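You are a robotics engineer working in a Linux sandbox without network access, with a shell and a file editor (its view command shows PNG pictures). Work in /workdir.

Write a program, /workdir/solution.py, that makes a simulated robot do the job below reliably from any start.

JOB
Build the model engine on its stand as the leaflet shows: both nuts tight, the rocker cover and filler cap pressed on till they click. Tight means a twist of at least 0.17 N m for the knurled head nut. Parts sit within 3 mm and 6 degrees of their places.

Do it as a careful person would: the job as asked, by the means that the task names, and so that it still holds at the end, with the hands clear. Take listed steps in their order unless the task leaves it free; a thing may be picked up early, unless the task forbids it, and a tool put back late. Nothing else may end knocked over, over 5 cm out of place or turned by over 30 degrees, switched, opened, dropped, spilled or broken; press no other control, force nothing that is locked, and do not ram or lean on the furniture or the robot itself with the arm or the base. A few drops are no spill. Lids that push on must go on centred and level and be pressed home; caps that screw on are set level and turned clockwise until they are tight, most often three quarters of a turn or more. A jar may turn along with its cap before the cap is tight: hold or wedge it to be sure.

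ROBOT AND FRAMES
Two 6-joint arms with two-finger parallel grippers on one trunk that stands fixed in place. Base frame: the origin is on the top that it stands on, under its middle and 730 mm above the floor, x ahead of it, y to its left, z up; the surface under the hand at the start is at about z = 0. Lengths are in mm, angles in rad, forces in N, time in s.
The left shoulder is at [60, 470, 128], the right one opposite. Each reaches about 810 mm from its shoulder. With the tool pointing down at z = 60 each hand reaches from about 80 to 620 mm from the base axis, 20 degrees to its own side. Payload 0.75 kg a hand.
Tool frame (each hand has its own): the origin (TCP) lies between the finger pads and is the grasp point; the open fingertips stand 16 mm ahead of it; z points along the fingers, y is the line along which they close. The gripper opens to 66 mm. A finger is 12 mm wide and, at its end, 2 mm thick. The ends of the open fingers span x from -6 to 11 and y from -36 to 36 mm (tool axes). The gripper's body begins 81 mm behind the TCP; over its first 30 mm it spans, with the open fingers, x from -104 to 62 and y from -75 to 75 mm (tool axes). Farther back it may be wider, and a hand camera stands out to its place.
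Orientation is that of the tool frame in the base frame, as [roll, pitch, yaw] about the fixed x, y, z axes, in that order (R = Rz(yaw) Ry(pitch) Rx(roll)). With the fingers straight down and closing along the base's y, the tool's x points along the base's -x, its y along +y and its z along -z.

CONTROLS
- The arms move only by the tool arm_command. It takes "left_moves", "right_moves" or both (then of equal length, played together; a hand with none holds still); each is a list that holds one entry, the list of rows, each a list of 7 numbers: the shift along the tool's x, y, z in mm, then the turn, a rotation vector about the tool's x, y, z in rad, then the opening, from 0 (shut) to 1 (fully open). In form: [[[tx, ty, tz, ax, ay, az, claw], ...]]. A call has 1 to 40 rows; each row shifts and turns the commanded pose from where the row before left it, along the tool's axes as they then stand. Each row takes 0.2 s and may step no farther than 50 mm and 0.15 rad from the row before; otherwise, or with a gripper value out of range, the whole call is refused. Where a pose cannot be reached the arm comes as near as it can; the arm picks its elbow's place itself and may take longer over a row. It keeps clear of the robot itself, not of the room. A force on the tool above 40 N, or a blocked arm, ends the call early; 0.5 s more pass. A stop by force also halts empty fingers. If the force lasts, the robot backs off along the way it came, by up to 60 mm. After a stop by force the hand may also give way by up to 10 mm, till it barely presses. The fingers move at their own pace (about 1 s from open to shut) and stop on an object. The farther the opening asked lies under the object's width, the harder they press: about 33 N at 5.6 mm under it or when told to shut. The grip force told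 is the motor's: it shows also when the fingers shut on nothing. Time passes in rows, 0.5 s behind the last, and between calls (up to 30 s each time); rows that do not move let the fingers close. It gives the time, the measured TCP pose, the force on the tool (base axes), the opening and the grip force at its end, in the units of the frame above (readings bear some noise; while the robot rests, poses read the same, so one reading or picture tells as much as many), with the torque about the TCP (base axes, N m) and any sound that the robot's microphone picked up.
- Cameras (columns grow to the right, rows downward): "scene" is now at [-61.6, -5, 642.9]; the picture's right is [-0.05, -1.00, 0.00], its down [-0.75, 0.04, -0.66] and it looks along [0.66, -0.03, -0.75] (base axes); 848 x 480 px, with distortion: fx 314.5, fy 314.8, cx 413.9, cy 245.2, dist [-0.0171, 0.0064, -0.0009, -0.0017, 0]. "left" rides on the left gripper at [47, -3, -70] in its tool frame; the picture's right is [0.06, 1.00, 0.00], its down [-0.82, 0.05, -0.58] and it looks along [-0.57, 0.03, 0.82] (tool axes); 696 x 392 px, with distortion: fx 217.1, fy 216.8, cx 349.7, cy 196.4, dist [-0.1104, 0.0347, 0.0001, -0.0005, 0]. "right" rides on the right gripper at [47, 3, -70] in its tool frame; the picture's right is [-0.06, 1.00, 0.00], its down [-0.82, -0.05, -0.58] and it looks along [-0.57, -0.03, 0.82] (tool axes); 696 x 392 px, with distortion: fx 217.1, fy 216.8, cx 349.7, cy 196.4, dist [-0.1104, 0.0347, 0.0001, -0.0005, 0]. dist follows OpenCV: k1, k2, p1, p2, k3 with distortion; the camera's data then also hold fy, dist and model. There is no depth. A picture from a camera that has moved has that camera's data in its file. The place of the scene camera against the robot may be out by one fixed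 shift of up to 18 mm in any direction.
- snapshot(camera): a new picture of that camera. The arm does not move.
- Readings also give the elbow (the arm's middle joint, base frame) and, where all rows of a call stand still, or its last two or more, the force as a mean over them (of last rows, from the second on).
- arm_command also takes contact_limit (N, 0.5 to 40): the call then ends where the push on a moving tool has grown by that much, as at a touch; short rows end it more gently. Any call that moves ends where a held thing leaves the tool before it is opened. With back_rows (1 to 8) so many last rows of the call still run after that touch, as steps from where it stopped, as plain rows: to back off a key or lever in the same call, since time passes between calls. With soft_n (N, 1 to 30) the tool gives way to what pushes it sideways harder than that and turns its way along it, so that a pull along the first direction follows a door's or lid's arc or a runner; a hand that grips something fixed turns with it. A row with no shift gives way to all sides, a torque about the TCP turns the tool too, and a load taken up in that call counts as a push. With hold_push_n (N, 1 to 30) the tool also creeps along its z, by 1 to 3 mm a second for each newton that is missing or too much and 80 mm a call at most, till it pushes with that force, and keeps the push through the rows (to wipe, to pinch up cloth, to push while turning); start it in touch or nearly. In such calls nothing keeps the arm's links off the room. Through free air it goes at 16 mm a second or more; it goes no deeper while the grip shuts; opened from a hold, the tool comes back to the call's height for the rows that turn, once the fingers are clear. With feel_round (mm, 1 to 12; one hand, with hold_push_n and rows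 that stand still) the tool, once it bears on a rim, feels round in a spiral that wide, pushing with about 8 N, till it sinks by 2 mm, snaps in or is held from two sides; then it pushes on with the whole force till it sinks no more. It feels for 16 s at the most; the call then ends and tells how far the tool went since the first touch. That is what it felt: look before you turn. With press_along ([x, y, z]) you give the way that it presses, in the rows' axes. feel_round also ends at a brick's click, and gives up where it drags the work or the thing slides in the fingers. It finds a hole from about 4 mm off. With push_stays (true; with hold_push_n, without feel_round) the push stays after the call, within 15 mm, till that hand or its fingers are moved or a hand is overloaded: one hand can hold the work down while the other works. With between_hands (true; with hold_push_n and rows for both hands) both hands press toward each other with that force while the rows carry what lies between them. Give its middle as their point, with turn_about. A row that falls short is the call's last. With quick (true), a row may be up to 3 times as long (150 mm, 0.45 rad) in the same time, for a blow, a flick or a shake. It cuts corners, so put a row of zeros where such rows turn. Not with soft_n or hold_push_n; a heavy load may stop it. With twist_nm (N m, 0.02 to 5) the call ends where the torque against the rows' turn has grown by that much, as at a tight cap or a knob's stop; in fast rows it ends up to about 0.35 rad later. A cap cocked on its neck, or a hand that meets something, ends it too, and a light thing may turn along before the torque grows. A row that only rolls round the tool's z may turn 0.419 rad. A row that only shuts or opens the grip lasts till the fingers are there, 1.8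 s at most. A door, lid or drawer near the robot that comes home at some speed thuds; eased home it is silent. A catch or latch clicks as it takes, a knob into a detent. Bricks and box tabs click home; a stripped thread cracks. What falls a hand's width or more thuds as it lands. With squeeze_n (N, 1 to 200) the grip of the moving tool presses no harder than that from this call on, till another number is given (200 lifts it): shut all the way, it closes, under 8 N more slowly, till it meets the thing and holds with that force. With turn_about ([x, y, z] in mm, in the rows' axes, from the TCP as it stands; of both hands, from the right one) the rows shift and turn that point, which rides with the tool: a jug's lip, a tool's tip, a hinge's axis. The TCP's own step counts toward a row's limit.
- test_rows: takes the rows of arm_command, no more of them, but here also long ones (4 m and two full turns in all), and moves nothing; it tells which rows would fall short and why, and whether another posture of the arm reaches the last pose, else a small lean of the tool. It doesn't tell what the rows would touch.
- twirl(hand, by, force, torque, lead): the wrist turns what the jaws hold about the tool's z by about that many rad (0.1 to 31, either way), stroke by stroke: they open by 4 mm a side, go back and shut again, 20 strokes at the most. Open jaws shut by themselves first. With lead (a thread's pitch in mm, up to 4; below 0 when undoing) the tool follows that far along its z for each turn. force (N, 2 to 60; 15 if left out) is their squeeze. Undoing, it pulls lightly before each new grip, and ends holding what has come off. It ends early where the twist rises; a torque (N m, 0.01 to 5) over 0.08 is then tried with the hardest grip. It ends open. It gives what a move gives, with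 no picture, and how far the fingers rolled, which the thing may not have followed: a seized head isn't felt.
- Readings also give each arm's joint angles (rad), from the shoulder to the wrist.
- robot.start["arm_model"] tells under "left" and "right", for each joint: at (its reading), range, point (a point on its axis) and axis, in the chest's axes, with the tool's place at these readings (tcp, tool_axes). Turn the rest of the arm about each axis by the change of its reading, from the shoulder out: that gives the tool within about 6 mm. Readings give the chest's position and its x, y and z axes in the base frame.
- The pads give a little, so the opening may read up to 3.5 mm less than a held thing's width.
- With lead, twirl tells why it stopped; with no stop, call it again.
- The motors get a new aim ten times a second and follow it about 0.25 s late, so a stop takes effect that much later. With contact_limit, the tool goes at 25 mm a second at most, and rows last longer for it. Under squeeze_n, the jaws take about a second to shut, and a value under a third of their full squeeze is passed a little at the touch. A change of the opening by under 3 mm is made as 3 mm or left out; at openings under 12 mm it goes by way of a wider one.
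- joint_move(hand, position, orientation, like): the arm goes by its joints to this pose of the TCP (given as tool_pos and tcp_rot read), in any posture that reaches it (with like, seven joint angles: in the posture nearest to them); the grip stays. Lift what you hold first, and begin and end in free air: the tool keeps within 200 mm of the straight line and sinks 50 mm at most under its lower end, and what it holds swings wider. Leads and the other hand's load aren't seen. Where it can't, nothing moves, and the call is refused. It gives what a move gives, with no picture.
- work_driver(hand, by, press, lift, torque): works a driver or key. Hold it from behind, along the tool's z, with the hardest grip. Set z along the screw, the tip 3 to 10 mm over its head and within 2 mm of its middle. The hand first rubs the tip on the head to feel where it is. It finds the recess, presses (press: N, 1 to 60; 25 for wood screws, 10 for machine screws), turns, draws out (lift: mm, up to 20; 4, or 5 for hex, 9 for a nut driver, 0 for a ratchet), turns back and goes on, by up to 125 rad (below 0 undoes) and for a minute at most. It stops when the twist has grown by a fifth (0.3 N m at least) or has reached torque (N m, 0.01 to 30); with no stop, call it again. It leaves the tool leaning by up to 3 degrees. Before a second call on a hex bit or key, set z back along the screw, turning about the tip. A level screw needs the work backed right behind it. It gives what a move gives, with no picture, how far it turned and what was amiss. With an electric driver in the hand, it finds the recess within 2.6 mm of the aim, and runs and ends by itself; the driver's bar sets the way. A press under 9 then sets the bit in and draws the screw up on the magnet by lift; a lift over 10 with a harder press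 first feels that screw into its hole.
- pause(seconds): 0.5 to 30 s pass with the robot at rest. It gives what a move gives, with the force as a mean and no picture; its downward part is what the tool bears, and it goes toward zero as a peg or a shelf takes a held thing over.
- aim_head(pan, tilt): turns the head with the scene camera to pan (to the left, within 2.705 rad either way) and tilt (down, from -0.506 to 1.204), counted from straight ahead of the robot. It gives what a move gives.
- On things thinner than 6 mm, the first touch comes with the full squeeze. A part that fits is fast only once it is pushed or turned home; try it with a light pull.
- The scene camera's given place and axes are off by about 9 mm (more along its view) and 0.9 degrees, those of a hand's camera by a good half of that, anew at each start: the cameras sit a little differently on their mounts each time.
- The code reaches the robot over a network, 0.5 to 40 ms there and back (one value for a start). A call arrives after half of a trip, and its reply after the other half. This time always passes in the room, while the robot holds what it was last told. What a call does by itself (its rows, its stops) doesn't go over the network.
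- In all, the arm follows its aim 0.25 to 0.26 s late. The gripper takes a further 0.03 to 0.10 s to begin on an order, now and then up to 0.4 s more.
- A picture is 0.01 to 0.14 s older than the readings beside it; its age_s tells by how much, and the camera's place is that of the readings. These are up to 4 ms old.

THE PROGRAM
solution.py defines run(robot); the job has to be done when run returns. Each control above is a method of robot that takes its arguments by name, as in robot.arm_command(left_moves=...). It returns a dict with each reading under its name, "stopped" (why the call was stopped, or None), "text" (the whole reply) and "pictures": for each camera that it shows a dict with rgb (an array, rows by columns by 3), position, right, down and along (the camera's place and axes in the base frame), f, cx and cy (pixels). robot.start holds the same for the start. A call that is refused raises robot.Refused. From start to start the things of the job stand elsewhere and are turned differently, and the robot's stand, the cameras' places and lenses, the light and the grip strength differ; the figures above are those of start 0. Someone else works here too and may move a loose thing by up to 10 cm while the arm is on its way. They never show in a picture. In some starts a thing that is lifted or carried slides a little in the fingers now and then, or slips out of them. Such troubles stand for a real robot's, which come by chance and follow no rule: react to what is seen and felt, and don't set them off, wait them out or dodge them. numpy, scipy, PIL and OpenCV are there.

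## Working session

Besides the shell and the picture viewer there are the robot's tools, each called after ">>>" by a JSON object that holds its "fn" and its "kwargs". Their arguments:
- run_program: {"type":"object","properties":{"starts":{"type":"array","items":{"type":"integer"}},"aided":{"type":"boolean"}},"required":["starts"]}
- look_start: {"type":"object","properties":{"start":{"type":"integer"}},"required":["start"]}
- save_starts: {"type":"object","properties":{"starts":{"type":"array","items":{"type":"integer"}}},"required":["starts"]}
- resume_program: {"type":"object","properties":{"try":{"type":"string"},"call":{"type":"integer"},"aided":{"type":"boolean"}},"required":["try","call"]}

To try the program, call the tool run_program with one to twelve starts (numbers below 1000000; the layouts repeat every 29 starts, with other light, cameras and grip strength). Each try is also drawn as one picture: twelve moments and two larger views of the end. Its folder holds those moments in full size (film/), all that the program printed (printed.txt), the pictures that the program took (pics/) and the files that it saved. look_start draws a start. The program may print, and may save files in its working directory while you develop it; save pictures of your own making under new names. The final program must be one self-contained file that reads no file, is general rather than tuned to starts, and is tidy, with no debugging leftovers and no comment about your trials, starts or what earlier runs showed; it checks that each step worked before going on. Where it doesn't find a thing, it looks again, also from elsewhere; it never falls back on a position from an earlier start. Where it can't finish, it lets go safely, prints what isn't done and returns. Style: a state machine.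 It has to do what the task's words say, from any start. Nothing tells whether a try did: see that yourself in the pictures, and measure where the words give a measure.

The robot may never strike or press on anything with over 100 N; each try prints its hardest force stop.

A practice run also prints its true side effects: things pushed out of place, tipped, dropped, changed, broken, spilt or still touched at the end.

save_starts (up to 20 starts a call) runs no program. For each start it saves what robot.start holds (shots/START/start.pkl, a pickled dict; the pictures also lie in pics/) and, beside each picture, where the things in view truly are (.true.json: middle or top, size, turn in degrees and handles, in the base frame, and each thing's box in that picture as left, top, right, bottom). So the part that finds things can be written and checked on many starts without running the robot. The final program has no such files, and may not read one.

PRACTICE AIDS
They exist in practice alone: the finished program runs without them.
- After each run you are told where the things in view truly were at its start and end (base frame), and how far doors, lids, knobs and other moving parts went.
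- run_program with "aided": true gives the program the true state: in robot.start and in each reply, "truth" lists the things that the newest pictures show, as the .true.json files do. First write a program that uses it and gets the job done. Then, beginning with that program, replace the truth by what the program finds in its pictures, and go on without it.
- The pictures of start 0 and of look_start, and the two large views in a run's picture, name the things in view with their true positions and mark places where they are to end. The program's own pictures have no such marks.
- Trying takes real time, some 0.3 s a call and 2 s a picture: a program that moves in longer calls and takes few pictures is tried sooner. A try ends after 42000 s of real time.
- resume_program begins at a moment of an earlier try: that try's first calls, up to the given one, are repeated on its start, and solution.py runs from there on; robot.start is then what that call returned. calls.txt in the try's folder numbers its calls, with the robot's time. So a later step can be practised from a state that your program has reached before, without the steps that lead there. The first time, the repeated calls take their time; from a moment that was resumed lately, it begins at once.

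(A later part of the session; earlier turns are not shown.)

```bash
cd /workdir && cat src/d_linkage.py && cat dev/taus.py dev/t_drift.py dev/calls.py dev/stub.sh dev/brief.sh dev/lg.sh && cat dev/x_job.py dev/harness.py && ls runs | tail -20
```

```text
from c_kit import *
# ----------------------------------------------------------------------------
# Arm kinematics
# ----------------------------------------------------------------------------

FLANGE = rot(-90 * DEG * Y) @ DOWN


class Linkage:
    """Waist, shoulder, elbow and a roll-pitch-roll wrist; all angles are zero with the arm straight up."""

    def __init__(self, model, chest):
        points = np.array(model['point']) + chest
        self.shoulder = points[1]
        self.links = length(np.diff([points[1], points[3], points[5], model['tcp'] + chest], axis=0))

    def chain(self, q):
        """The tool's pose, and a point on each joint's axis with that axis."""
        waist = rot(q[0] * Z)
        fore = waist @ rot((q[1] + q[2] - np.pi / 2) * Y)
        rolled = fore @ rot(q[3] * X)
        hand = rolled @ rot(q[4] * Y) @ rot(q[5] * X)
        elbow = self.shoulder + self.links[0] * waist @ (np.sin(q[1]), 0, np.cos(q[1]))
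        wrist = elbow + self.links[1] * fore[:, 0]
        tool = pose(wrist + self.links[2] * hand[:, 0], hand @ FLANGE)
        return (tool, np.array([self.shoulder, self.shoulder, elbow, wrist, wrist, wrist]),
                np.array([Z, waist[:, 1], waist[:, 1], fore[:, 0], rolled[:, 1], hand[:, 0]]))

    def tool(self, q):
        return self.chain(q)[0]

    def jacobian(self, q):
        """The tool's twist in its own frame for a turn of each joint."""
        tool, points, axes = self.chain(q)
        return np.hstack([cross(axes, tool[:3, 3] - points) @ tool[:3, :3], axes @ tool[:3, :3]]).T

    def levers(self, q):
        """The hand's lever for gravity about each joint, in units of the forearm's length."""
        tool, points, axes = self.chain(q)
        return (cross(apply(tool, -110 * Z) - points, -Z) * axes).sum(1) / self.links[1]

    def angles(self, tool):
        """The joint angles for a pose; the elbow is straight where it is out of reach."""
        upper, fore, hand = self.links
        wrist = apply(tool, -hand * Z) - self.shoulder
        elbow = np.arccos(np.clip((wrist @ wrist - upper ** 2 - fore ** 2) / (2 * upper * fore), -1, 1))
        shoulder = (np.arctan2(length(wrist[:2]), wrist[2])
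                    - np.arctan2(fore * np.sin(elbow), upper + fore * np.cos(elbow)))
        m = (rot(bearing(wrist) * Z) @ rot((shoulder + elbow - np.pi / 2) * Y)).T @ tool[:3, :3] @ FLANGE.T
        return np.array([bearing(wrist), shoulder, elbow, np.arctan2(m[1, 0], -m[2, 0]),
                         np.arccos(np.clip(m[0, 0], -1, 1)), np.arctan2(m[0, 1], m[0, 2])])
# taus.py RUN a-b side : aim-motors and joint torques ; taus.py RUN... : friction statistics
from t_plan import *
np.set_printoptions(suppress=True,linewidth=220,precision=1)
def trace(run,side):
    R=Run(run);ck=min(int(f[:-4]) for f in os.listdir(R.d+'/ck'));a=[a for a in load(os.path.basename(R.d),ck).world.arms if a.side==side][0];L=a.linkage;aim=None;out=[]
    for n,name,k,r,t,_ in R.calls:
        if side+'_tool_pos' not in r: continue
        P=pose(r[side+'_tool_pos'],Rotation.from_euler('xyz',r[side+'_tcp_rot']).as_matrix());q=L.angles(P)
        if name=='joint_move' and k['hand']==side: aim=pose(k['position'],Rotation.from_euler('xyz',k['orientation']).as_matrix())
        elif name=='arm_command' and side+'_moves' in k and aim is not None:
            for row in k[side+'_moves'][0]: aim=aim@nudge(np.array(row[:6]))
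        else: continue
        if r['stopped']: aim=None;continue
        F=np.array(r[side+'_wrist_force']);tau=L.jacobian(q).T@np.r_[P[:3,:3].T@F,P[:3,:3].T@r[side+'_moment']*1000]/1000
        out.append((n,q,L.angles(aim)-q,tau,F,L.levers(q)))
    return out
if __name__=='__main__':
  if '-' in sys.argv[2:3][0]:
    a,b=map(int,sys.argv[2].split('-'));last=0
    for n,q,d,tau,F,lv in trace(sys.argv[1],sys.argv[3]):
        if a<=n<=b: print(n,'dq',((q-last)*1e3).round().astype(int),'lead',(d*1e3).round().astype(int),'tau',tau.round(2).tolist(),F)
        last=q
  else:
    for run in sys.argv[1:]:
      for side in('left','right'):
        T=trace(run,side);Q,D,TAU,F,LV=(np.array([t[i] for t in T]) for i in range(1,6));dq=np.diff(Q,axis=0,prepend=Q[:1]);D=D-Arm.DROOP_PER_LEVER*LV;ok=(F[:,2]<4)&(abs(dq).max(1)<.3)
        print(run[-12:],side[0],*[f"{np.median(D[ok&(dq[:,j]<-.01),j])*1e3:4.0f}..{np.median(D[ok&(dq[:,j]>.01),j])*1e3:<4.0f}" for j in range(6)])
from taus import *
run,side=sys.argv[1:3];R=Run(run);a=[a for a in load(os.path.basename(R.d),4).world.arms if a.side==side][0];L=a.linkage;T=trace(run,side);last=T[0][1]
for n,q,d,tau,F,lv in T:
    dq=q-last;last=q;name=R.by[n][1]
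    if (abs(dq).max()>float(sys.argv[3]) or name=='joint_move') and F[2]<5:
        A=L.tool(q+d-Arm.DROOP_PER_LEVER*lv);P=L.tool(q);W=apply(P,-L.links[2]*Z)-L.shoulder
        print(n,name[0],P[:3,3].round(),'str',round(length(W)),'err',(A-P)[:3,3],(rotvec(A[:3,:3]@P[:3,:3].T)*1e3).round(),(d*1e3).round(), R.by[n][3]['text'].split('\n')[0][:60] if 'clock' not in R.by[n][3]['text'][:8] else '')
# usage: calls.py RUN a-b [truthname ...]
import sys;sys.path[:0]=['/workdir/dev','/workdir/src']
from runs import *
np.set_printoptions(suppress=True,linewidth=220,precision=1)
R=Run(sys.argv[1]);a,b=map(int,sys.argv[2].split('-'));side='left';pos=np.zeros(3)
for n,name,k,r,t,dt in R.calls:
    if 'left_moves' in k or k.get('hand')=='left': side='left'
    if 'right_moves' in k or k.get('hand')=='right': side='right'
    if side+'_tool_pos' in r: pos=np.array(r[side+'_tool_pos'])
    if not a<=n<=b: continue
    if name=='snapshot':
        o=[]
        for w in sys.argv[3:]:
            ts=[x for x in t or [] if w in x['name']]
            if ts: x=min(ts,key=lambda x:np.linalg.norm(x['centre']-pos));o.append(f"{w}{x['centre']}{x['foot_top_z']}y{x['yaw']}T{x['tilt']}".replace('.0',''))
        print(n,'snap',k['camera'][0],*o)
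    else:
        rows=np.array(k.get(side+'_moves',[[[0]*7]])[0]);print(n,name[:5],side[0],len(rows),f'{np.linalg.norm(rows[:,:3].sum(0)):.0f}mm',pos,'F',np.array(r[side+'_wrist_force']),'Mz',r[side+'_moment'][2],'w',r[side+'_width'],r.get('heard') or '',(r['stopped'] or '')[:50])
#!/bin/bash
# stub.sh [RUN CALL] ; env STOP='expr using job,name'
{ echo "import sys; sys.path[:0]=['/workdir/dev']"; echo "import harness,x_job"
[ -n "$STOP" ] && echo "x_job.STOP[0]=lambda job,name: $STOP"
if [ -n "$1" ]; then echo "def run(robot): harness.main(robot,x_job.body,resume=('$1',$2))"; else echo "def run(robot): harness.main(robot,x_job.body)"; fi; } > /workdir/solution.py
#!/bin/bash
# brief.sh RUN : one line per part
python3 - "$1" <<'P'
import sys,re
L=open(f'/workdir/runs/{sys.argv[1]}/log.txt').read().split('\n');out=[];cur='';ns=0
def flush():
    global cur
    if cur: out.append(cur)
    cur=''
for l in L:
    l=re.sub(r' +',' ',l).replace('[ ','[')
    m=re.match(r'== \[(\d+)\] t=(\d+) real=\d+ (\w+) ?(.*?)( me .*)?$',l)
    if m:
        n,t,s,k=m.group(1,2,3,4)
        if s=='PICK': flush();cur=f'[{n}] {k.strip()[-7:]}'
        elif s in('SEARCH','RECOVER','DRAG','SET_DOWN','FINISH','REVIEW'): cur+=f' {s}[{n},t{t}]'
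        elif s=='SCREW': cur+='.'
        continue
    if l.startswith(' move'): m=re.search(r'(left|right) cost (\S+) mounts (\w+) lean (\[.*?\])',l);cur+=f' {m[1][0]}{m[2]} {m[4].replace(" ","")} '
    elif l.startswith(' align'): cur+='a'
    elif l.startswith(' thread'): cur+=' t'+'/'.join(l.split()[1:3])
    elif l.startswith(' rim'): cur+=' RIM'+l.split()[1]+' '
    elif l.startswith(' end'): cur+=l.replace(' 0. ]',']').replace(' -0. ]',']')
    elif l.startswith(' share'): cur+=' |'+l[7:]
    elif l.startswith(' seated'):
        v=[abs(float(x)) for x in l[l.index('[')+1:-1].split()]
        if max(v)>1.5 and not cur.endswith(l[l.index('['):]): cur+=l[l.index('['):]
    elif 'nut miss' in l: cur+=','
    elif l.startswith(' tighten'): cur+=' T'+''.join(l.split()[-4:])
    elif l.startswith(' inspect'): cur+='i'
    elif l.startswith(' ADOPT'): cur+='+'
    elif l.startswith('Setback'): cur+=' !!'+l[9:70]
    elif 'heard' in l: cur+=' '+re.search(r"'heard': '(.*?)'",l)[1].upper()
    elif 'stopped in' in l: cur+=' STOP'+l.split()[0]+l.split(':')[1][:22]
    elif l.startswith(('END','Traceback','Given','STOPPED','The eng')) or 'Error' in l: flush();out.append(l)
flush();print('\n'.join(out))
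P
#!/bin/bash
# lg.sh RUN FROMCALL [TOCALL] [v]: log lines between calls (without look lines unless v)
awk -v a=$2 -v b=${3:-99999} -v v=$4 'match($0,/\[[0-9]+\]/){n=substr($0,RSTART+1,RLENGTH-2)+0} n>=a&&n<=b&&(v!=""||$0!~/\] look/)' /workdir/runs/$1/log.txt | sed 's/\.0,/,/g; s/\.0\]/]/g; s/  */ /g' | cut -c1-175
from harness import *
from m_job import *
import harness,m_job
from mech import tname,tpose
def truth(p):
    r=REC[0];c=p.middle;ts=[t for t in r.truth if tname(t['name'])==p.name]
    me=f"me {apply(p.world,(-8*(p.name=='stand'),3.5*(p.name=='head'),p.kind.height/2))} z{p.world[2,3]:.1f} y{bearing(p.world[:3,0])/DEG:.1f} T{tilt_of(p.world)/DEG:.1f}"
    if not ts: return me
    t=min(ts,key=lambda t:length(t['centre']-c));return me+f" | true {t['centre']} {t['foot_top_z']} y{t['yaw']} T{t['tilt']}"
_look=World.look
def look(s,arm,*focus):
    v=_look(s,arm,*focus);print(f'  [{REC[0].n}] look {arm.side[0] if arm else "s"}',fits(v));return v
World.look=look
_adopt=Scout.adopt
def adopt(s,v,b):
    p=_adopt(s,v,b);print(f'  ADOPT {p.name} {b.merit:.2f}',p.found,truth(p));return p
Scout.adopt=adopt
_insp=Scout.inspect
def inspect(s,place): print('  inspect',place.place);return _insp(s,place)
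Scout.inspect=inspect
STOP=[None]
def wrapped(name):
    f=getattr(Job,name)
    def g(s):
        r=REC[0];h=s.handling
        if r.calls and r.calls[-1][1] in('snapshot','arm_command','pause','test_rows'): checkpoint((s,name))
        print(f'== [{r.n}] t={r.clock:.0f} real={time.time()-r.t0:.0f} {name.upper()}',s.steps[0][0].name if s.steps else '',truth(h.part) if h else '')
        if name=='pick': m=h.move;print(f'   move {h.part.name} {m.arm.side} cost {m.cost:.1f} mounts {m.mounts} lean {[round(180-tilt_of(e@m.grasp.tool)/DEG) for e in (m.start,m.goal)]} goal {m.goal[:3,3]} T{tilt_of(m.goal)/DEG:.0f}')
        if STOP[0] and STOP[0](s,name): print('STOPPED BY TEST');return None
        return f(s)
    g.__name__=name;setattr(Job,name,g)
for n in 'survey calibrate search choose pick drag set_down insert push screw tighten check recover finish review'.split():
    if hasattr(Job,n): wrapped(n)
def relink(job):
    K={k.name:k for k in KINDS+[STAND,BOARD,LEAFLET]};w=job.world
    for p in w.parts+[w.stand,w.board,w.leaflet]: p.kind=K[p.name]
    for m in w.belief.members:
        if isinstance(getattr(m,'parent',None),Ground): m.parent=GROUND
    al=[(k,s) for k in KINDS for s in k.seats];job.steps=al[len(al)-len(job.steps):]
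    if job.handling: job.handling.kind=job.handling.part.kind
    fresh=Job.__new__(Job)
    for k,v in getattr(Job,'DEV_DEFAULTS',{}).items(): job.__dict__.setdefault(k,v)
def body(robot,obj):
    job,name=obj or (Job(robot),'survey')
    if obj: relink(job)
    job.run(getattr(job,name))
    print('LEFT',[k.name for k,_ in job.steps],job.trouble,file=sys.__stdout__)
import sys,pickle,time,os,traceback,glob
import numpy as np
sys.path[:0]=['/workdir/src']
import h_world as hw
np.set_printoptions(suppress=True,linewidth=220,precision=1)
class Rec:
    def __init__(s,robot,n=0):
        s._r=robot;s.Refused=robot.Refused;s.n=n;s.calls=[];s.views=[];s.truth=robot.start.get('truth') or [];s.start={k:v for k,v in robot.start.items() if k!='truth'};s.clock=robot.start.get('clock',0);s.t0=time.time()
    def __getattr__(s,name):
        if name.startswith('_'): raise AttributeError(name)
        def f(**k):
            s.n+=1;t0=time.time()
            try: r=dict(getattr(s._r,name)(**k))
            except s.Refused as e: print(f'  [{s.n}] REFUSED',name,e);raise
            t=r.pop('truth',None)
            if t and name=='snapshot': s.truth=t
            s.clock=r.get('clock',s.clock);s.calls.append((s.n,name,k,{a:b for a,b in r.items() if a!='pictures'},t,time.time()-t0))
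            extra={a:b for a,b in r.items() if not a.startswith(('left','right','chest','head','clock','text','pictures','stopped','stops so','taken','every row'))}
            if r.get('stopped') or extra: print(f'  [{s.n}] {name}',r.get('stopped'),extra)
            return r
        return f
    def __reduce__(s): return (current,())
REC=[None]
def current(): return REC[0]
_vi=hw.View.__init__
def vi(self,world,camera,data):
    _vi(self,world,camera,data);r=REC[0]
    if r is not None:
        flush();r.last=(r.n,'scene' if camera is world.scene else [a.side for a in world.arms if a.camera is camera][0],self)
def flush():
    r=REC[0];l=r.__dict__.pop('last',None)
    if l: r.views.append((l[0],l[1],[(p.name,f.outline.pixels.astype('f4'),getattr(f,'hits',None),f.share,f.surprise,f.relative,getattr(f,'good',None)) for p,f in l[2].fits.items() if f.count>=14],l[2].camera.world))
hw.View.__init__=vi
def fits(v): return ' '.join(f'{p.name[-6:]}:{f.count},{f.share:.2f},{f.surprise:.1f}'+('' if getattr(f,'good',1) else '!') for p,f in v.fits.items() if f.count>=14)
def checkpoint(obj): os.makedirs('ck',exist_ok=True);pickle.dump(obj,open(f'ck/{REC[0].n}.pkl','wb'))
def main(robot,body,resume=None):
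    sys.stdout=open('log.txt','w',buffering=1);r=REC[0]=Rec(robot,resume[1] if resume else 0)
    try: body(r,pickle.load(open(f'/workdir/runs/{resume[0]}/ck/{resume[1]}.pkl','rb')) if resume else None)
    except Exception: traceback.print_exc(file=sys.stdout);print('CRASH',file=sys.__stdout__)
    flush();pickle.dump((r.calls,r.views),open('rec.pkl','wb'));print('END',r.n,r.clock,round(time.time()-r.t0),round(time.process_time()))
035_start120
035_start147
036_start123
036_start127
037_start117
037_start122
038_start117
038_start122
039_start121
039_start126
039_start132
039_start144
040_start119
040_start124
040_start125
040_start128
040_start133
040_start135
040_start138
040_start140
```

```bash
cd /workdir && cat src/j_plan.py
```

```text
from i_finding import *
# ----------------------------------------------------------------------------
# Room for the hand, and ways through the air
# ----------------------------------------------------------------------------

PARKED = {'left': pose((270, 380, 230), DOWN), 'right': pose((300, -400, 230), DOWN)}


class Relief:
    """The height of everything on the table, in cells of 1 mm, widened by several margins."""

    CORNER, CELLS = np.array([-100.0, -700.0]), (850, 1400)
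    MARGINS = (1, 3, 7, 14)
    CLUTTER, MAST = lattice((250, 400), (-700, 700), [150]), 55 * ring(12) + 700 * Z

    def __init__(self, world, *without, reserved=()):
        board = [lattice(*np.outer(BOARD_HALF, (-1, 1)), [BOARD_TOP]), self.CLUTTER] + FIXTURES.pieces()
        pieces = [apply(world.board.world, corners) for corners in board] + ROBOT.pieces() + [self.MAST, *reserved]
        pieces += [apply(part.world, corners) for part in {world.stand, world.leaflet, *world.present()} - {*without}
                   for corners in part.kind.shape.pieces() if not (part.mounted and part.name == 'gasket')]
        heights = np.zeros(self.CELLS, np.int16)
        for corners in sorted(pieces, key=lambda corners: corners[:, 2].max()):
            hull = cv2.convexHull((corners[:, 1::-1] - self.CORNER[::-1]).round().astype(np.int32))
            cv2.fillConvexPoly(heights, hull, round(corners[:, 2].max()))
        self.maps = [cv2.dilate(heights, cv2.getStructuringElement(cv2.MORPH_ELLIPSE, (2 * m + 1,) * 2))
                     for m in self.MARGINS]

    def cells(self, points):
        cells = np.clip((points[..., :2] - self.CORNER + 0.5).astype(int), 0, np.array(self.CELLS) - 1)
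        return cells[..., 0], cells[..., 1]

    def room(self, points, shyness=1.0):
        """The widest margin that the points keep; shyness is the share of it that they need below them too."""
        cells = self.cells(points)
        for margin, heights in zip(self.MARGINS[::-1], self.maps[::-1]):
            if (points[..., 2] - shyness * margin > heights[cells] - 0.6).all():
                return margin
        return 0

    def clearance(self, points):
        """How far points lie from the nearest thing that stands on the board or the table."""
        bare = self.maps[0] < BOARD_TOP + 3
        return cv2.distanceTransform(bare.astype(np.uint8), cv2.DIST_L2, 5)[self.cells(points)]


def awkwardness(arm, relief, tool, rise, points):
    """A cost for working at a pose and coming to it from above; infinite where that can't be done."""
    if tool[2, 2] > -0.6 or abs(tool[2, 1]) > 0.35:
        return np.inf
    strain = arm.strain(pose(rise * Z) @ tool)
    if strain > 1:
        return np.inf
    strain = max(strain, arm.strain(tool))
    room = relief.room(apply(tool, points) + 3 * Z, np.clip((TIP - points[:, 2] - 8) / 40, 0, 1))
    if strain > 1 or not room:
        return np.inf
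    return 2 * strain ** 2 + 3 / room + 0.1 * abs(arm.tool.motors_for(tool)[5]) + 3 * abs(tool[2, 1])


def lifted(arm, tool, height=0):
    """The pose raised to a height, and drawn in towards the shoulder as far as it takes to reach it."""
    tool = pose(max(height - tool[2, 3], 0) * Z) @ tool
    wrist = apply(tool, -arm.linkage.links[2] * Z) - arm.linkage.shoulder
    beyond = length(wrist[:2]) - np.sqrt(max((arm.WRIST_REACH - 0.5) ** 2 - wrist[2] ** 2, 0))
    return pose(-max(beyond, 0) * unit(wrist * (1, 1, 0))) @ tool


def air_way(arm, relief, goal, points):
    """Motor angles that go up as far as needed, across and down to the goal."""
    here, best = arm.tool.world, None
    lowest = min(here[2, 3], goal[2, 3], 300)
    if length((goal - here)[:2, 3]) > 40:
        lowest = max(lowest, 80 - (points @ here[2, :3]).min())
    for height in np.arange(lowest, 330, 25):
        up, over = lifted(arm, here, height), lifted(arm, goal, height)
        shares = np.linspace(0, 1, 6)
        rise = [arm.tool.motors_for(blend(here, up, s)) for s in shares]
        fall = [arm.tool.motors_for(blend(over, goal, s)) for s in shares]
        way = np.vstack([rise[:-1], np.linspace(rise[-1], fall[0], 50), fall[1:]])
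        tools = np.array([arm.tool.world_at(q) for q in way])
        rooms = [relief.room(apply(tool, points)) for tool in tools[5:-5]]
        cost = np.mean(1 / (np.array(rooms) + 0.01)) + height / 5000
        if best is None or cost < best[0]:
            best = cost, way, tools
        if min(rooms) == relief.MARGINS[-1]:
            break
    _, way, tools = best
    steps = np.array([twist_of(inverse(a) @ b) for a, b in zip(tools, tools[1:])])
    rows = np.r_[0, np.cumsum(np.maximum(length(steps[:, :3]) / 40, length(steps[:, 3:]) / 0.13) + 1e-6)]
    ticks = np.arange(int(rows[-1]) + 3)
    ticks = np.cumsum(np.minimum(np.minimum(ticks + 1, ticks[::-1] + 0.4), 2.4))
    return np.array([np.interp(ticks / ticks[-1] * rows[-1], rows, q) for q in way.T]).T


def fly(world, arm, goal):
    """Takes a hand, with what it holds, through the air to a pose."""
    held = next((part for part in world.present() if part.parent is arm.tool), None)
    points = hand_points(round(max(arm.width, arm.opening)))
    if held:
        points = np.vstack([points, apply(held.local, held.kind.shape.filling(10))])
    arm.follow(air_way(arm, Relief(world, held), goal, points), 1)


def park(world, but=None):
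    for arm in world.arms:
        if arm is not but and length((arm.tool.world - PARKED[arm.side])[:3, 3]) > 45:
            fly(world, arm, PARKED[arm.side])


def viewpoint(world, place, lowest=85, unlike=(), subject=None):
    """An arm and a pose from which its camera sees a place from close by, and not from where it was seen before."""
    options, relief = [], Relief(world)
    screens = [(part.kind.shape, inverse(part.world)) for part in world.present()
               if part is not subject and length(part.middle - place) < 160]
    around = place + 12 * ring(6)
    for arm in world.arms:
        for turn, lean, height in lattice((0, -50, 50, -100, 100, -140, 140), (0, 20, 35), lowest + np.r_[0, 30, 80]):
            axes = rot(bearing(place - arm.linkage.shoulder) * Z) @ rot(-lean * DEG * Y) @ rot(turn * DEG * Z) @ DOWN
            tool = lifted(arm, pose(place + height * Z - axes @ (-0.15 * height, 0, height) * (1, 1, 0), axes))
            eye = (tool @ arm.camera.local)[:3, 3]
            cost = awkwardness(arm, relief, tool, 0, hand_points(WIDEST) + 15 * Z) + length(eye - place) / 50
            cost += lean / 60 + length((tool - arm.tool.world)[:3, 3]) / 700 + abs(turn) / 300
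            cost += sum(3 * shape.hides(apply(into, around), apply(into, eye), 0).mean() for shape, into in screens)
            cost += sum(5 * max(0.7 - length(unit(eye - place) - unit(old - place)), 0) for old in unlike)
            options.append((cost, arm, tool))
    options.sort(key=lambda option: option[0])
    return next(((arm, tool) for cost, arm, tool in options if cost < np.inf and arm.may_go(tool)), (None, None))


def visit(world, place, *focus, **how):
    """Looks at a place with a hand's camera; gives nothing where none can get there."""
    arm, tool = viewpoint(world, place, **how)
    if arm:
        park(world, arm)
        arm.opening = WIDEST
        fly(world, arm, tool)
        return world.look(arm, *focus)


# ----------------------------------------------------------------------------
# Planning how to take a part and where to put it
# ----------------------------------------------------------------------------


@dataclass(eq=False)
class Grasp:
    tool: np.ndarray    # the tool's pose in the part's frame
    cost: float


def grasps_of(kind, leans):
    """The hand leans about the line of closing; beyond 30 degrees it takes a part by the very tips."""
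    grasps = []
    for lean in np.multiply(leans, DEG):
        depth = (kind.pinch - kind.lowest - 5 * abs(np.sin(lean))) / np.cos(lean) if abs(lean) < 31 * DEG else 5.0
        tool = pose(kind.pinch * Z, DOWN @ rot(lean * Y)) @ pose((-2.5, 0, depth - TIP))
        grasps.append(Grasp(tool, 3 * abs(lean)))
    return grasps


def opening_for(kind):
    return min(kind.width + (10 if kind.name == 'head' else 14), WIDEST)


@dataclass
class Move:
    """A part's way from one pose to another in one grip."""
    cost: float = np.inf
    part: Part = None
    arm: Arm = None
    grasp: Grasp = None
    start: np.ndarray = None
    goal: np.ndarray = None
    mounts: bool = False


def cheapest(moves):
    return min([Move(), *moves], key=lambda move: move.cost)


class Planner:
    def __init__(self, world, part, seat=None):
        self.world, self.part, self.kind, self.seat = world, part, part.kind, seat
        self.relief = Relief(world, part)
        self.grasps = grasps_of(part.kind, (0, 10, -10, 20, -20, 30, -30) + (40, -40) * (part.kind.ways == 2))

    def easiest(self, arm, grasp, choices, opening, rise):
        """Of some poses of the part, each with a cost of its own, the easiest in a grasp."""
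        best = np.inf, None
        for cost, place in choices:
            if cost + 0.25 < best[0]:
                cost += awkwardness(arm, self.relief, place @ grasp.tool, rise, hand_points(opening))
                if cost < best[0] and arm.may_go(place @ grasp.tool):
                    best = cost, place
        return best

    def takings(self, start, grasps):
        """The ways to pick the part up from a pose."""
        if self.kind.ways == ROUND and abs(start[2, 2]) < 0.99:
            start = start @ spin(bearing(start[2]))
        choices = [(0, start @ turn) for turn in self.kind.alike]
        for arm, grasp in product(self.world.arms, grasps):
            cost, place = self.easiest(arm, grasp, choices, opening_for(self.kind), 40)
            if cost < np.inf:
                yield Move(cost, self.part, arm, grasp, place)

    @cached_property
    def mountings(self):
        kind = self.kind
        choices = [(0, self.seat @ pose(kind.rest * Z) @ turn) for turn in kind.alike]
        return {(arm, grasp): self.easiest(arm, grasp, choices, kind.width + 7, kind.depth - kind.rest + 13)
                for arm, grasp in product(self.world.arms, self.grasps)}

    def direct(self, start):
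        moves = []
        for move in self.takings(start, self.grasps):
            cost, goal = self.mountings[move.arm, move.grasp]
            moves.append(replace(move, cost=move.cost + cost + move.grasp.cost, goal=goal, mounts=True))
        return cheapest(moves)

    def free_places(self, reserved):
        places, relief = apply(self.world.board.world, BOARD_GRID), Relief(self.world, self.part, reserved=reserved)
        to_edge = (BOARD_HALF - np.abs(BOARD_GRID[:, :2])).min(1)
        room, chosen = np.minimum(relief.clearance(places), to_edge + 10) - self.kind.size, []
        while len(chosen) < 8 and room.max() > (28 if len(chosen) > 3 else 8):
            chosen.append(places[room.argmax()])
            room[length(places - chosen[-1]) < 75] = 0
        return chosen

    def resting(self, place, tilt):
        """The part's poses at a place, with a tilt, for all headings."""
        axes = rot(tilt * Y)
        tilted = pose(-(self.kind.shape.corners @ axes.T)[:, 2].min() * Z - axes[0, 2] * self.kind.pinch * X, axes)
        return [pose(place) @ spin(heading * DEG) @ tilted for heading in range(0, 360, 15)]

    def set_down(self, takings, choices):
        choices, best = sorted(choices, key=lambda choice: choice[0]), Move()
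        for move in takings:
            if move.cost < best.cost:
                cost, goal = self.easiest(move.arm, move.grasp, choices, opening_for(self.kind), 40)
                if goal is not None:
                    cost += sum(4 * (1 + (end @ move.grasp.tool)[2, 2]) for end in (move.start, goal))
                    best = cheapest([best, replace(move, cost=move.cost + cost, goal=goal)])
        return best

    def detour(self, *reserved):
        """A move that stands the part up where it can be mounted from, or else lays it where it can be stood up."""
        kind, places = self.kind, self.free_places(reserved)
        round_grasps = grasps_of(kind, np.arange(-180, 180, 7.5))
        takings = list(self.takings(self.part.world, round_grasps if kind.ways == ROUND else self.grasps))
        foot = length(kind.shape.corners[kind.shape.corners[:, 2] < 1, :2]).min()
        slack = min(0.35 * np.arctan2(foot, kind.height / 2), 15 * DEG)
        upright = []
        for place in places:
            onward = self.direct(pose(place) @ spin(bearing(self.seat[:3, 0]))).cost
            for share in (0, 0.5, -0.5, 1, -1) if kind.ways == ROUND else [0]:
                upright += [(onward + 1.5 * abs(share) + length(place - self.part.middle) / 600, goal)
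                            for goal in self.resting(place, share * slack)]
        move = self.set_down(takings, upright)
        if move.cost < 9 or kind.ways != ROUND:
            return move
        halfway = grasps_of(kind, (45, -45))
        lying = [(2 * cheapest(self.takings(goal, halfway)).cost, goal) for place in places
                 for goal in self.resting(place, 90 * DEG)]
        laid = self.set_down(takings, lying + [(cost, goal @ spin(np.pi)) for cost, goal in lying])
        return cheapest([move, replace(laid, cost=laid.cost + 6)])

    def next_move(self):
        if tilt_of(self.part.world) < 7 * DEG:
            move = self.direct(self.part.world)
            if move.cost < 6 or self.kind.has_holder:
                return move
            return cheapest([move, self.detour()])
        return self.detour()


FINGERTIP = np.array([2.5, WIDEST / 2 + 2, TIP])


def piston_push(world, mouth):
    """An arm, its axes and the fingertip with which it can go down a bore."""
    relief, options = Relief(world), []
    for arm, side, lean, heading in product(world.arms, (-1, 1), (0, 12, -12), range(0, 360, 15)):
        tip, axes = FINGERTIP * (1, side, 1), mouth[:3, :3] @ rot(heading * DEG * Z) @ DOWN @ rot(lean * DEG * Y)
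        tool = pose(mouth[:3, 3] - axes @ tip, axes)
        travel = twist_of(inverse(arm.tool.world) @ tool)
        cost = awkwardness(arm, relief, pose(5 * Z) @ tool, 25, hand_points(WIDEST)) + abs(lean) / 10
        options.append((cost + length(travel[:3]) / 400 + length(travel[3:]) / 8, arm, axes, tip))
    cost, arm, axes, tip = min(options, key=lambda option: option[0])
    return arm if cost < np.inf else None, axes, tip


def over_nut(seat, roll):
    """The tool's pose for turning a nut, with the fingertips about as high as the valve gear."""
    return seat @ pose((6 + TIP) * Z) @ spin(roll) @ pose(NIL, DOWN)


def outward(arm, seat):
    return bearing(seat[:3, 3] - arm.linkage.shoulder) - bearing(seat[:3, 0])


def turning_strain(arm, seat):
    return arm.strain(pose(10 * Z) @ over_nut(seat, outward(arm, seat)))


class StandPlanner:
    """Plans a small shift of the stand, where the large parts and the nuts could not be reached on it otherwise."""

    SHIFTS, TURNS = np.vstack([r * ring(24) for r in (20, 30, 42, 60, 80)]), (0, 12, -12, 24, -24, 36, -36)
    BULK, SUPPORTS = STAND.shape.filling(10), np.vstack([0.9 * STAND.shape.corners[:8:2], NIL])

    def __init__(self, world):
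        self.world, self.start, self.needs = world, world.stand.world, []
        self.small = [part for part in world.present() if part.kind.ways == ROUND]
        self.relief = Relief(world, world.stand, *self.small)
        for part in world.present():
            if part.kind.host == 'stand' and part.kind.ways != ROUND:
                planner, over = Planner(world, part), pose(part.kind.seats[0]) @ pose((part.kind.depth + 15) * Z)
                self.needs.append([(move.arm, over @ turn @ move.grasp.tool) for turn in part.kind.alike
                                   for move in planner.takings(part.world, planner.grasps)])

    def strain(self, place):
        nuts = [min(turning_strain(arm, place @ pose((x, 0, HEAD_TOP))) for arm in self.world.arms) for x in STUDS]
        return max(nuts + [min(arm.strain(place @ tool) for arm, tool in need) for need in self.needs if need])

    def stays_level(self, place):
        """Neither its feet nor its middle may come up to the board's edge, from either side."""
        before, after = (np.array([self.world.edge_near(point)[1] for point in apply(end, self.SUPPORTS)])
                         for end in (self.start, place))
        return (after * np.sign(before) > np.minimum(np.abs(before), (12, 12, 12, 12, 40)) - 1).all()

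    def swept(self, place):
        return np.vstack([apply(blend(self.start, place, share), self.BULK) for share in (0.5, 1)])

    def in_the_way(self, place):
        swept = self.swept(place)[:, None, :2]
        return [part for part in self.small if length(part.middle - place[:3, 3]) < 200
                and length(swept - apply(part.world, part.kind.shape.corners)[:, :2]).min() < 9]

    def next_move(self, bearable):
        """The shift, or first the move of a small part that is in its way; none while the strain is bearable."""
        world, now, choices = self.world, self.strain(self.start), []
        if now < bearable:
            return Move()
        for shift, turn in product(self.SHIFTS, self.TURNS):
            goal = pose(self.start[:3, 3] + shift, rot(turn * DEG * Z) @ self.start[:3, :3])
            room = self.stays_level(goal) and self.relief.room(self.swept(goal) + 6 * Z, 0)
            if room >= 7 and (after := self.strain(goal)) < min(now - 0.1, 0.9):
                choices.append((4 * after ** 2 + length(shift) / 40 + abs(turn) / 25 + 7 / room
                                + 3 * (len(self.in_the_way(goal)) + (length(shift) > 45) + (abs(turn) > 25)), goal))
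        planner = Planner(world, world.stand)
        planner.relief = Relief(world)
        takings = list(planner.takings(self.start, planner.grasps))
        planner.relief = self.relief
        move = planner.set_down(takings, choices)
        if move.arm and (obstacles := self.in_the_way(move.goal)):
            return Planner(world, obstacles[0], move.goal @ pose(STUD_TOP * Z)).detour(self.swept(move.goal))
        return move
```

```bash
cd /workdir && OMP_NUM_THREADS=1 python3 dev/t_drift.py 040_start125 right 0.05 | cut -c1-150 | awk 'NR%1==0' | head -150
```

```text
2 j [ 301. -399.  226.] str 392 err [-2.4 -1.1 -1.3] [2. 2. 2.] [ -3. -17.  -0.   2.  -1.  -5.] 
17 a [ 460. -254.  148.] str 505 err [ 1.   3.3 -2. ] [-1.  7. -3.] [  4.  -3. -25.   2.   7.   6.] 
19 a [ 459. -255.  134.] str 499 err [-2.5 -0.3 -6.5] [-9. 13.  9.] [ 3. -9.  0. -2. -2. -5.] 
21 a [325. -99. 189.] str 444 err [-2.9 -1.8  1. ] [ 2. -2.  7.] [  3. -27.   0.   2.  -3.  -5.] 
23 a [336. -86. 184.] str 476 err [ 0.1  2.6 -2.4] [ 1.  3. -1.] [  2.  -7. -17.   2.  -3.   3.] 
26 a [327. -96. 187.] str 448 err [ 0.2 -2.9  1.8] [ 5. -3. -9.] [ -3. -27.  -2.  -2.  -5.   7.] 
28 a [ 302. -406.  231.] str 394 err [-1.8 -1.6 -2.6] [1. 7. 3.] [ -6. -13.   0.   3.  -3.  -9.] 
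52 a [ 370. -423.   96.] str 359 err [-2.7 -1.7 -5.4] [ 1. 16.  5.] [ -6.  -2.  -0.   4.  -3. -12.] 
54 a [ 478. -413.   97.] str 457 err [ 2.  -0.6 -3.8] [-2.  7. -2.] [ -2.  -1. -19.  -1.   1.   1.] 
56 a [ 450. -425.   99.] str 430 err [-2.2 -2.   1. ] [-1. -8. -7.] [ -3. -28.   5.  -2.  -9.   5.] 
58 a [ 375. -429.  100.] str 297 err [-2.5  0.6 -1.4] [ 1. -1.  4.] [  3. -16.   1.   0.  -7.  -1.] 
60 a [ 302. -404.  230.] str 393 err [0.2 0.4 3.2] [ 4. -8. -3.] [  0. -14. -18.   1.   3.   3.] 
238 a [383. -64. 149.] str 569 err [-0.1  1.8 -4. ] [-4.  4.  6.] [  2.  -7. -18.   0.   1.  -3.] 
240 a [383. -63. 128.] str 560 err [ 0.9 -3.7  0.5] [ 1. -2.  1.] [ -5. -32.  10.  -1. -11.  -5.] 
244 a [384. -62. 139.] str 563 err [ 0.7  0.3 10.9] [13. -8. -2.] [ -1. -30. -29.   2.  13.  -0.] 
336 a [ 302. -405.  234.] str 396 err [-1.8 -1.8 -2.6] [-2.  7.  4.] [ -5. -12.   0.  -0.  -1.  -8.] 
358 a [ 266. -198.   86.] str 379 err [-2.9 -1.7 -4.9] [-16.  10.   6.] [ 5. -3. -3. -1.  3. -1.] 
360 a [ 266. -196.   60.] str 370 err [-2.8 -2.5 -4.2] [-13.   9.   4.] [ 2. -6. -1. -0.  1. -1.] 
362 a [ 265. -196.   43.] str 364 err [-1.7 -3.9 -4.8] [-10.  12.   3.] [ -5.  -6.   1.   5.  -2. -11.] 
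367 a [ 265. -198.   71.] str 373 err [1.6 2.1 5.5] [15. -8.  1.] [ -2. -24. -15.   3.  -0.  -4.] 
369 a [366. -58. 160.] str 561 err [-3.2 -0.9 -4.1] [-9.  8.  7.] [  3. -21.   5.   2.  -3.  -3.] 
371 a [364. -59. 131.] str 552 err [-2.3 -0.6 -9.1] [-16.  13.   4.] [ 2. -7. -1.  2. -2. -1.] 
379 a [364. -58. 156.] str 560 err [-0.1  0.3  7. ] [13. -8.  4.] [  0. -31. -13.   1.  -1.  -4.] 
380 a [334. -39. 152.] str 562 err [-1.3  1.9 -4.1] [-2.  4. -4.] [  3. -11. -11.   3.  -4.   7.] 
382 a [334. -39. 127.] str 551 err [ 0.9 -3.1 -3.1] [-10.   3.   0.] [ -4. -18.  -1.  -3.  -0.  -4.] 
388 a [334. -39. 147.] str 555 err [0.1 0.7 9. ] [ 19. -12.   3.] [  1. -36. -11.   0.  -5.  -2.] 
433 a [ 301. -404.  231.] str 393 err [-2.  -2.5 -2. ] [-0.  6. -9.] [ -8. -14.  -1.   2.   0.   0.] 
455 a [ 268. -197.   87.] str 382 err [-1.7 -1.7 -5.9] [-13.   7.   9.] [ 3. -2. -1. -2. -5. -5.] 
457 a [ 267. -194.   62.] str 373 err [-2.5 -1.9 -6.6] [-10.   9.   3.] [ 2. -2.  2.  1. -9. -1.] 
459 a [ 268. -192.   42.] str 367 err [-2.2 -4.2 -5.2] [-14.   9.   3.] [-2. -6.  3. -1. -3. -4.] 
464 a [ 266. -194.   71.] str 376 err [1.3 2.1 5.1] [15. -9. -1.] [ -0. -24. -14.   1.  -2.   0.] 
466 a [364. -81. 150.] str 541 err [-0.  -2.7 -7.9] [-15.   9.   3.] [ -3. -11.   3.  -2.  -4.  -5.] 
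468 a [364. -82. 133.] str 533 err [-0.4 -3.   2.9] [ 7. -6.  2.] [ -3. -37.  11.  -1. -13.  -4.] 
477 a [364. -83. 156.] str 540 err [0.1 0.6 7.6] [ 19. -14.   1.] [  0. -36.  -7.   0.  -9.  -0.] 
478 a [ 395. -100.  156.] str 549 err [-0.1 -2.8  3. ] [ 3. -4. -4.] [ -3. -32.   1.  -2.  -4.   2.] 
480 a [ 394. -100.  128.] str 539 err [ 0.8 -3.7 -9.2] [-18.  11.   1.] [-5. -7.  1. -4. -3. -5.] 
486 a [395. -99. 154.] str 547 err [0.3 0.4 8.7] [ 15. -13.   0.] [  0. -34. -14.   0.  -2.   0.] 
488 a [ 301. -404.  231.] str 393 err [-2.1 -2.1 -2.2] [ -3.   6. -13.] [ -5. -13.  -0.  -1.   0.   9.] 
530 a [ 458. -257.   95.] str 484 err [ 0.9  2.7 -3.5] [-1.  2. -0.] [  4.  -5. -17.   0.  -3.   5.] 
532 a [ 458. -253.   69.] str 477 err [-2.7 -1.  -6.8] [-10.  13.   6.] [ 2. -7. -1. -3. -2. -3.] 
539 a [ 458. -254.   79.] str 480 err [2.2 0.9 8.6] [  9. -18.   1.] [ -0. -32. -16.  -1.   1.  -1.] 
541 a [363. -48. 193.] str 587 err [-0.3  1.3 -4.5] [ 1.  4. -1.] [  0. -17.   1.   4. -12.   3.] 
546 a [311. -50. 187.] str 555 err [-2.3 -1.3  4.2] [ 9. -4.  3.] [  2. -36.   4.   1.  -7.  -0.] 
548 a [410. -56. 185.] str 603 err [ 2.3 -0.9 -4.3] [ 0.  3. -5.] [ -5. -24.  12.   2. -17.   1.] 
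550 a [364. -50. 187.] str 581 err [-2.3 -1.   5.6] [  8. -13.  -4.] [  5. -42.  10.  -6. -12.   8.] 
551 a [364. -50. 176.] str 576 err [-2.5 -0.6  5.9] [ 6. -5. -0.] [  4. -34.  -5.  -1.   1.   4.] 
568 a [363. -48. 195.] str 581 err [ 0.3 -3.8  5.7] [ 5. -7. -4.] [ -4. -39.   4.  -3.  -3.  -0.] 
573 a [311. -49. 186.] str 551 err [-2.8 -1.8  4.6] [ 6. -6.  1.] [  4. -37.   4.  -3.  -5.   3.] 
575 a [413. -52. 185.] str 602 err [ 1.9 -0.8 -4.7] [-1.  6. -2.] [ -5. -20.   6.   5. -12.  -1.] 
577 a [364. -50. 186.] str 577 err [-2.9 -1.3  6. ] [  8. -12.  -1.] [  5. -43.  11.  -6. -11.   6.] 
578 a [363. -50. 177.] str 571 err [-1.8 -1.   5.3] [ 3. -6.  8.] [  3. -32.  -6.  -3.   2.  -5.] 
603 a [364. -51. 176.] str 563 err [ 0.5  0.1 -5.1] [-5.  3. -0.] [ -1. -13.  -4.  -0.  -7.   0.] 
663 a [ 300. -405.  230.] str 392 err [-2.5 -2.7 -2.7] [-1.  2.  3.] [ -7. -18.   6.  -1.  -6.  -9.] 
762 a [ 492. -415.   78.] str 462 err [-5.1 -3.5 -7.8] [-2. 15.  1.] [ -6. -14.  14.   0. -12.  -7.] 
764 a [ 490. -416.   52.] str 451 err [-5.1 -1.  -6.6] [-6. 12.  1.] [  1. -14.  12.  -5. -11.   3.] 
771 a [ 489. -415.   63.] str 455 err [ 1.5 -1.6  7.6] [  3. -26.   5.] [ -4. -38.  -2.  -2. -12.  -7.] 
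773 a [368. -99. 175.] str 544 err [-2.  -0.2 -2.9] [ 2. -0.  6.] [  3. -25.  10.   1. -16.  -3.] 
775 a [ 368. -101.  161.] str 535 err [-5.  -2.7  3.6] [  9. -13.   8.] [  6. -51.  30.  -4. -23.   1.] 
830 a [ 367. -100.  170.] str 534 err [-3.1 -2.   8.4] [ 15. -14.   7.] [  3. -48.  10.  -2. -11.  -2.] 
831 a [ 364. -102.  162.] str 534 err [-3.1 -4.4 -7.4] [-10.   8.   4.] [ -0. -27.  29.  -0. -18.  -3.] 
833 a [ 364. -101.  151.] str 529 err [-3.4 -4.3  4.2] [ 7. -7. 14.] [  1. -48.  23.  -1. -15. -12.] 
839 a [ 364. -102.  138.] str 523 err [-2.2 -1.2 -0.2] [ 8. -7. -7.] [  2. -33.  15.  -1. -20.  11.] 
841 a [ 365. -102.  151.] str 530 err [-3.5 -1.1  7.8] [ 18. -14.   6.] [  4. -49.  13.   0. -16.  -0.] 
842 a [ 365. -100.  155.] str 531 err [-4.2 -2.5  4.4] [ 8. -8. 16.] [  4. -46.  19.  -1. -15. -11.] 
844 a [ 365. -101.  137.] str 524 err [-3.  -5.2 -8.1] [-16.   4.   5.] [  1. -25.  28.  -7. -17.  -2.] 
848 a [ 364. -102.  135.] str 524 err [-3.  -2.8 -1.4] [-1.  0. -8.] [  1. -31.  15.  -0. -12.  10.] 
851 a [ 365. -101.  153.] str 531 err [-4.  -2.5  4.6] [11. -7. 13.] [  3. -47.  20.   1. -16.  -9.] 
853 a [ 365. -102.  138.] str 523 err [-2.6 -5.3 -8.2] [-15.   8.   4.] [ -1. -23.  25.  -4. -15.  -4.] 
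855 a [ 366. -101.  138.] str 524 err [-3.5 -2.9  0.7] [ 3. -3. -9.] [  2. -37.  18.  -0. -13.  12.] 
858 a [ 365. -101.  155.] str 530 err [-4.4 -1.4  5.5] [ 12. -10.  22.] [  6. -47.  17.  -1. -15. -15.] 
865 a [ 367. -103.  137.] str 524 err [-4.1 -0.3  2. ] [ 9. -6. -2.] [  6. -37.  13.   1. -15.   9.] 
868 a [ 366. -101.  154.] str 530 err [-4.7 -1.   5.7] [ 12. -11.  17.] [  7. -47.  16.  -1. -15.  -9.] 
874 a [ 367. -103.  137.] str 524 err [-3.3 -0.7  1.7] [10. -9. -4.] [  5. -38.  16.  -1. -20.  10.] 
877 a [ 368. -102.  154.] str 530 err [-4.7 -1.5  5.8] [  9. -10.  14.] [  7. -45.  14.  -2. -11.  -7.] 
882 a [ 368. -103.  137.] str 524 err [-3.8 -0.3  0.6] [ 9. -6. -4.] [  5. -35.  16.   0. -19.  11.] 
885 a [ 368. -102.  154.] str 531 err [-4.9 -1.4  5.6] [ 12. -10.  15.] [  6. -48.  19.  -0. -16.  -8.] 
893 a [ 370. -104.  138.] str 526 err [-4.4  1.3  0. ] [ 12. -10.  -1.] [  9. -36.  18.  -0. -26.  11.] 
896 a [ 369. -101.  157.] str 532 err [-5.  -1.8  3.4] [ 8. -8. 18.] [  6. -45.  22.  -1. -17. -10.] 
904 a [ 373. -105.  139.] str 527 err [-5.5  1.7 -0.4] [11. -8.  3.] [ 11. -36.  20.   1. -26.   9.] 
907 a [ 370. -100.  155.] str 534 err [-4.9 -2.3  4.7] [12. -9. 14.] [  5. -50.  25.  -0. -19.  -8.] 
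938 a [ 377. -103.  139.] str 530 err [-5.7  1.   1.4] [13. -5. -0.] [  9. -39.  19.   4. -21.  10.] 
941 a [ 375. -100.  156.] str 536 err [-5.6 -2.   6.1] [ 9. -9. 20.] [  7. -50.  20.  -1. -13. -13.] 
951 a [ 377. -102.  138.] str 530 err [-3.4 -4.7 -8.7] [-14.  10.  -8.] [ -0. -23.  27.  -1. -16.   9.] 
953 a [ 377. -102.  138.] str 530 err [-3.5 -4.7 -8.6] [-14.  10.  -4.] [ -0. -22.  26.  -1. -14.   5.] 
954 a [ 377. -102.  138.] str 530 err [-3.6 -4.8 -8.6] [-15.  11.  -4.] [ -0. -22.  25.  -1. -13.   5.] 
955 a [ 377. -102.  138.] str 530 err [-3.7 -4.7 -8.5] [-15.  11.  -5.] [  0. -22.  24.  -1. -12.   6.] 
956 a [ 377. -102.  138.] str 530 err [-3.8 -4.7 -8.5] [-14.  11.  -9.] [ -0. -23.  26.  -0. -13.  10.] 
957 a [ 377. -102.  138.] str 530 err [-3.9 -4.7 -8.5] [-14.  11.  -9.] [  0. -22.  25.  -0. -13.  10.] 
958 a [ 377. -102.  138.] str 531 err [-4.2 -4.7 -8.4] [-14.  11.  -6.] [  1. -24.  28.  -0. -15.   8.] 
959 a [ 377. -102.  138.] str 530 err [-4.2 -4.6 -8.2] [-14.  11. -10.] [  1. -23.  26.   0. -13.  12.] 
960 a [ 377. -102.  138.] str 530 err [-4.3 -4.5 -8.2] [-13.  11. -15.] [  1. -24.  27.   1. -14.  17.] 
961 a [ 377. -102.  138.] str 530 err [-3.7 -4.3 -8.1] [-13.   7.  -7.] [  1. -24.  27.  -2. -16.  10.] 
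962 a [ 377. -102.  138.] str 531 err [-3.2 -4.2 -8.3] [-12.   3. -13.] [  2. -25.  29.  -5. -20.  16.] 
963 a [ 377. -102.  138.] str 531 err [-3.4 -4.2 -8.4] [-11.   6. -13.] [  1. -25.  29.  -2. -20.  16.] 
964 a [ 377. -102.  138.] str 531 err [-3.6 -4.2 -8.3] [-11.   5. -12.] [  1. -25.  30.  -2. -20.  15.] 
967 a [ 378. -101.  189.] str 552 err [-3.3 -1.7 -2. ] [ 1. -2.  1.] [  4. -35.  23.  -1. -19.   4.] 
969 a [ 263. -330.   80.] str 290 err [-5.2 -5.  -4.5] [-5. 10.  3.] [ -5. -16.  15.   2.  -7.  -9.] 
971 a [ 263. -330.   55.] str 278 err [-5.3 -5.9 -5. ] [-8. 12.  7.] [ -7. -13.  16.  -0.  -8. -13.] 
973 a [ 263. -330.   37.] str 271 err [-5.3 -6.4 -5.3] [-10.   9.   8.] [ -6. -11.  18.  -4. -11. -11.] 
978 a [ 263. -332.   63.] str 281 err [-0.6 -1.7  2.4] [  5. -11.   2.] [ -2. -27.  -1.  -2.  -2.  -3.] 
980 a [376. -45. 170.] str 584 err [-4.5 -0.7 -3.8] [-3.  5. 11.] [  6. -37.  33.   2. -22.  -3.] 
982 a [375. -44. 157.] str 576 err [-7.6 -2.8  6. ] [10. -2.  6.] [  7. -62.  44.   4. -21.   3.] 
1001 a [374. -40. 151.] str 575 err [-3.4 -6.1  6.3] [  9. -12.   7.] [  1. -69.  55.  -5. -31.  -5.] 
1015 a [381. -31. 157.] str 579 err [-3.5 -2.6 -4.3] [-1. -2.  2.] [  4. -46.  49.  -2. -35.   3.] 
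1051 a [385. -25. 176.] str 586 err [-2.9 -2.3 -3.3] [-2. -1.  3.] [  2. -44.  44.  -1. -30.   1.] 
1052 a [374. -40. 177.] str 585 err [-5.  -6.2  5.5] [ 5. -2. -1.] [  1. -69.  59.   1. -26.   4.] 
1054 a [374. -41. 160.] str 578 err [-4.4 -5.3  4.7] [ 7. -8.  3.] [  2. -66.  55.  -3. -30.   1.] 
1089 a [374. -41. 156.] str 572 err [-2.8 -5.9  5.3] [ 11. -14.   6.] [ -0. -67.  55.  -5. -36.  -4.] 
1106 a [375. -41. 156.] str 571 err [-3.4 -6.1  5.3] [11. -8.  7.] [ -1. -67.  54.   0. -32.  -6.] 
1123 a [381. -31. 181.] str 581 err [-3.3 -1.  -4. ] [-2. -1.  8.] [  5. -38.  36.  -2. -28.  -1.] 
1124 a [ 263. -328.   56.] str 273 err [-3.9 -6.6 -5.4] [-9. 11. -2.] [-11. -10.  14.  -1.  -9.  -8.] 
1126 a [ 264. -331.   38.] str 268 err [-4.5 -6.5 -5.2] [-9. 13. -1.] [-10.  -9.  14.  -0.  -8.  -8.] 
1131 a [ 263. -332.   77.] str 284 err [-0.1 -1.9  2.4] [  9. -13.   1.] [ -5. -28.  -0.  -1.  -6.  -6.] 
1135 a [ 265. -333.   54.] str 278 err [-5.5 -4.4 -4.7] [-7. 10. 10.] [ -1. -12.  15.  -0.  -8. -11.] 
1137 a [ 264. -332.   36.] str 269 err [-5.3 -4.2 -5.2] [-5. 12. 14.] [ -3.  -8.  14.   3. -11. -19.] 
1142 a [ 263. -332.   63.] str 281 err [ 0.7 -1.6  2.2] [  8. -12.  -0.] [ -6. -25.  -2.  -1.  -6.  -5.] 
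1144 a [377. -46. 169.] str 582 err [-3.3 -0.5 -4.7] [-4.  4. 17.] [  4. -32.  27.   1. -21. -11.] 
1146 a [374. -43. 155.] str 575 err [-5.8 -3.6  6.1] [12. -4.  7.] [  4. -64.  46.   4. -26.  -1.] 
1165 a [374. -42. 151.] str 572 err [-3.3 -5.6  6.1] [ 5. -7.  4.] [ -0. -59.  38.  -2. -18.  -3.] 
1182 a [374. -41. 152.] str 573 err [-2.2 -6.4  5.1] [10. -9.  7.] [ -3. -65.  52.  -2. -31.  -8.] 
1199 a [374. -42. 153.] str 574 err [-2.7 -5.6  4.9] [  7. -12.   7.] [  0. -63.  49.  -6. -29.  -5.] 
```

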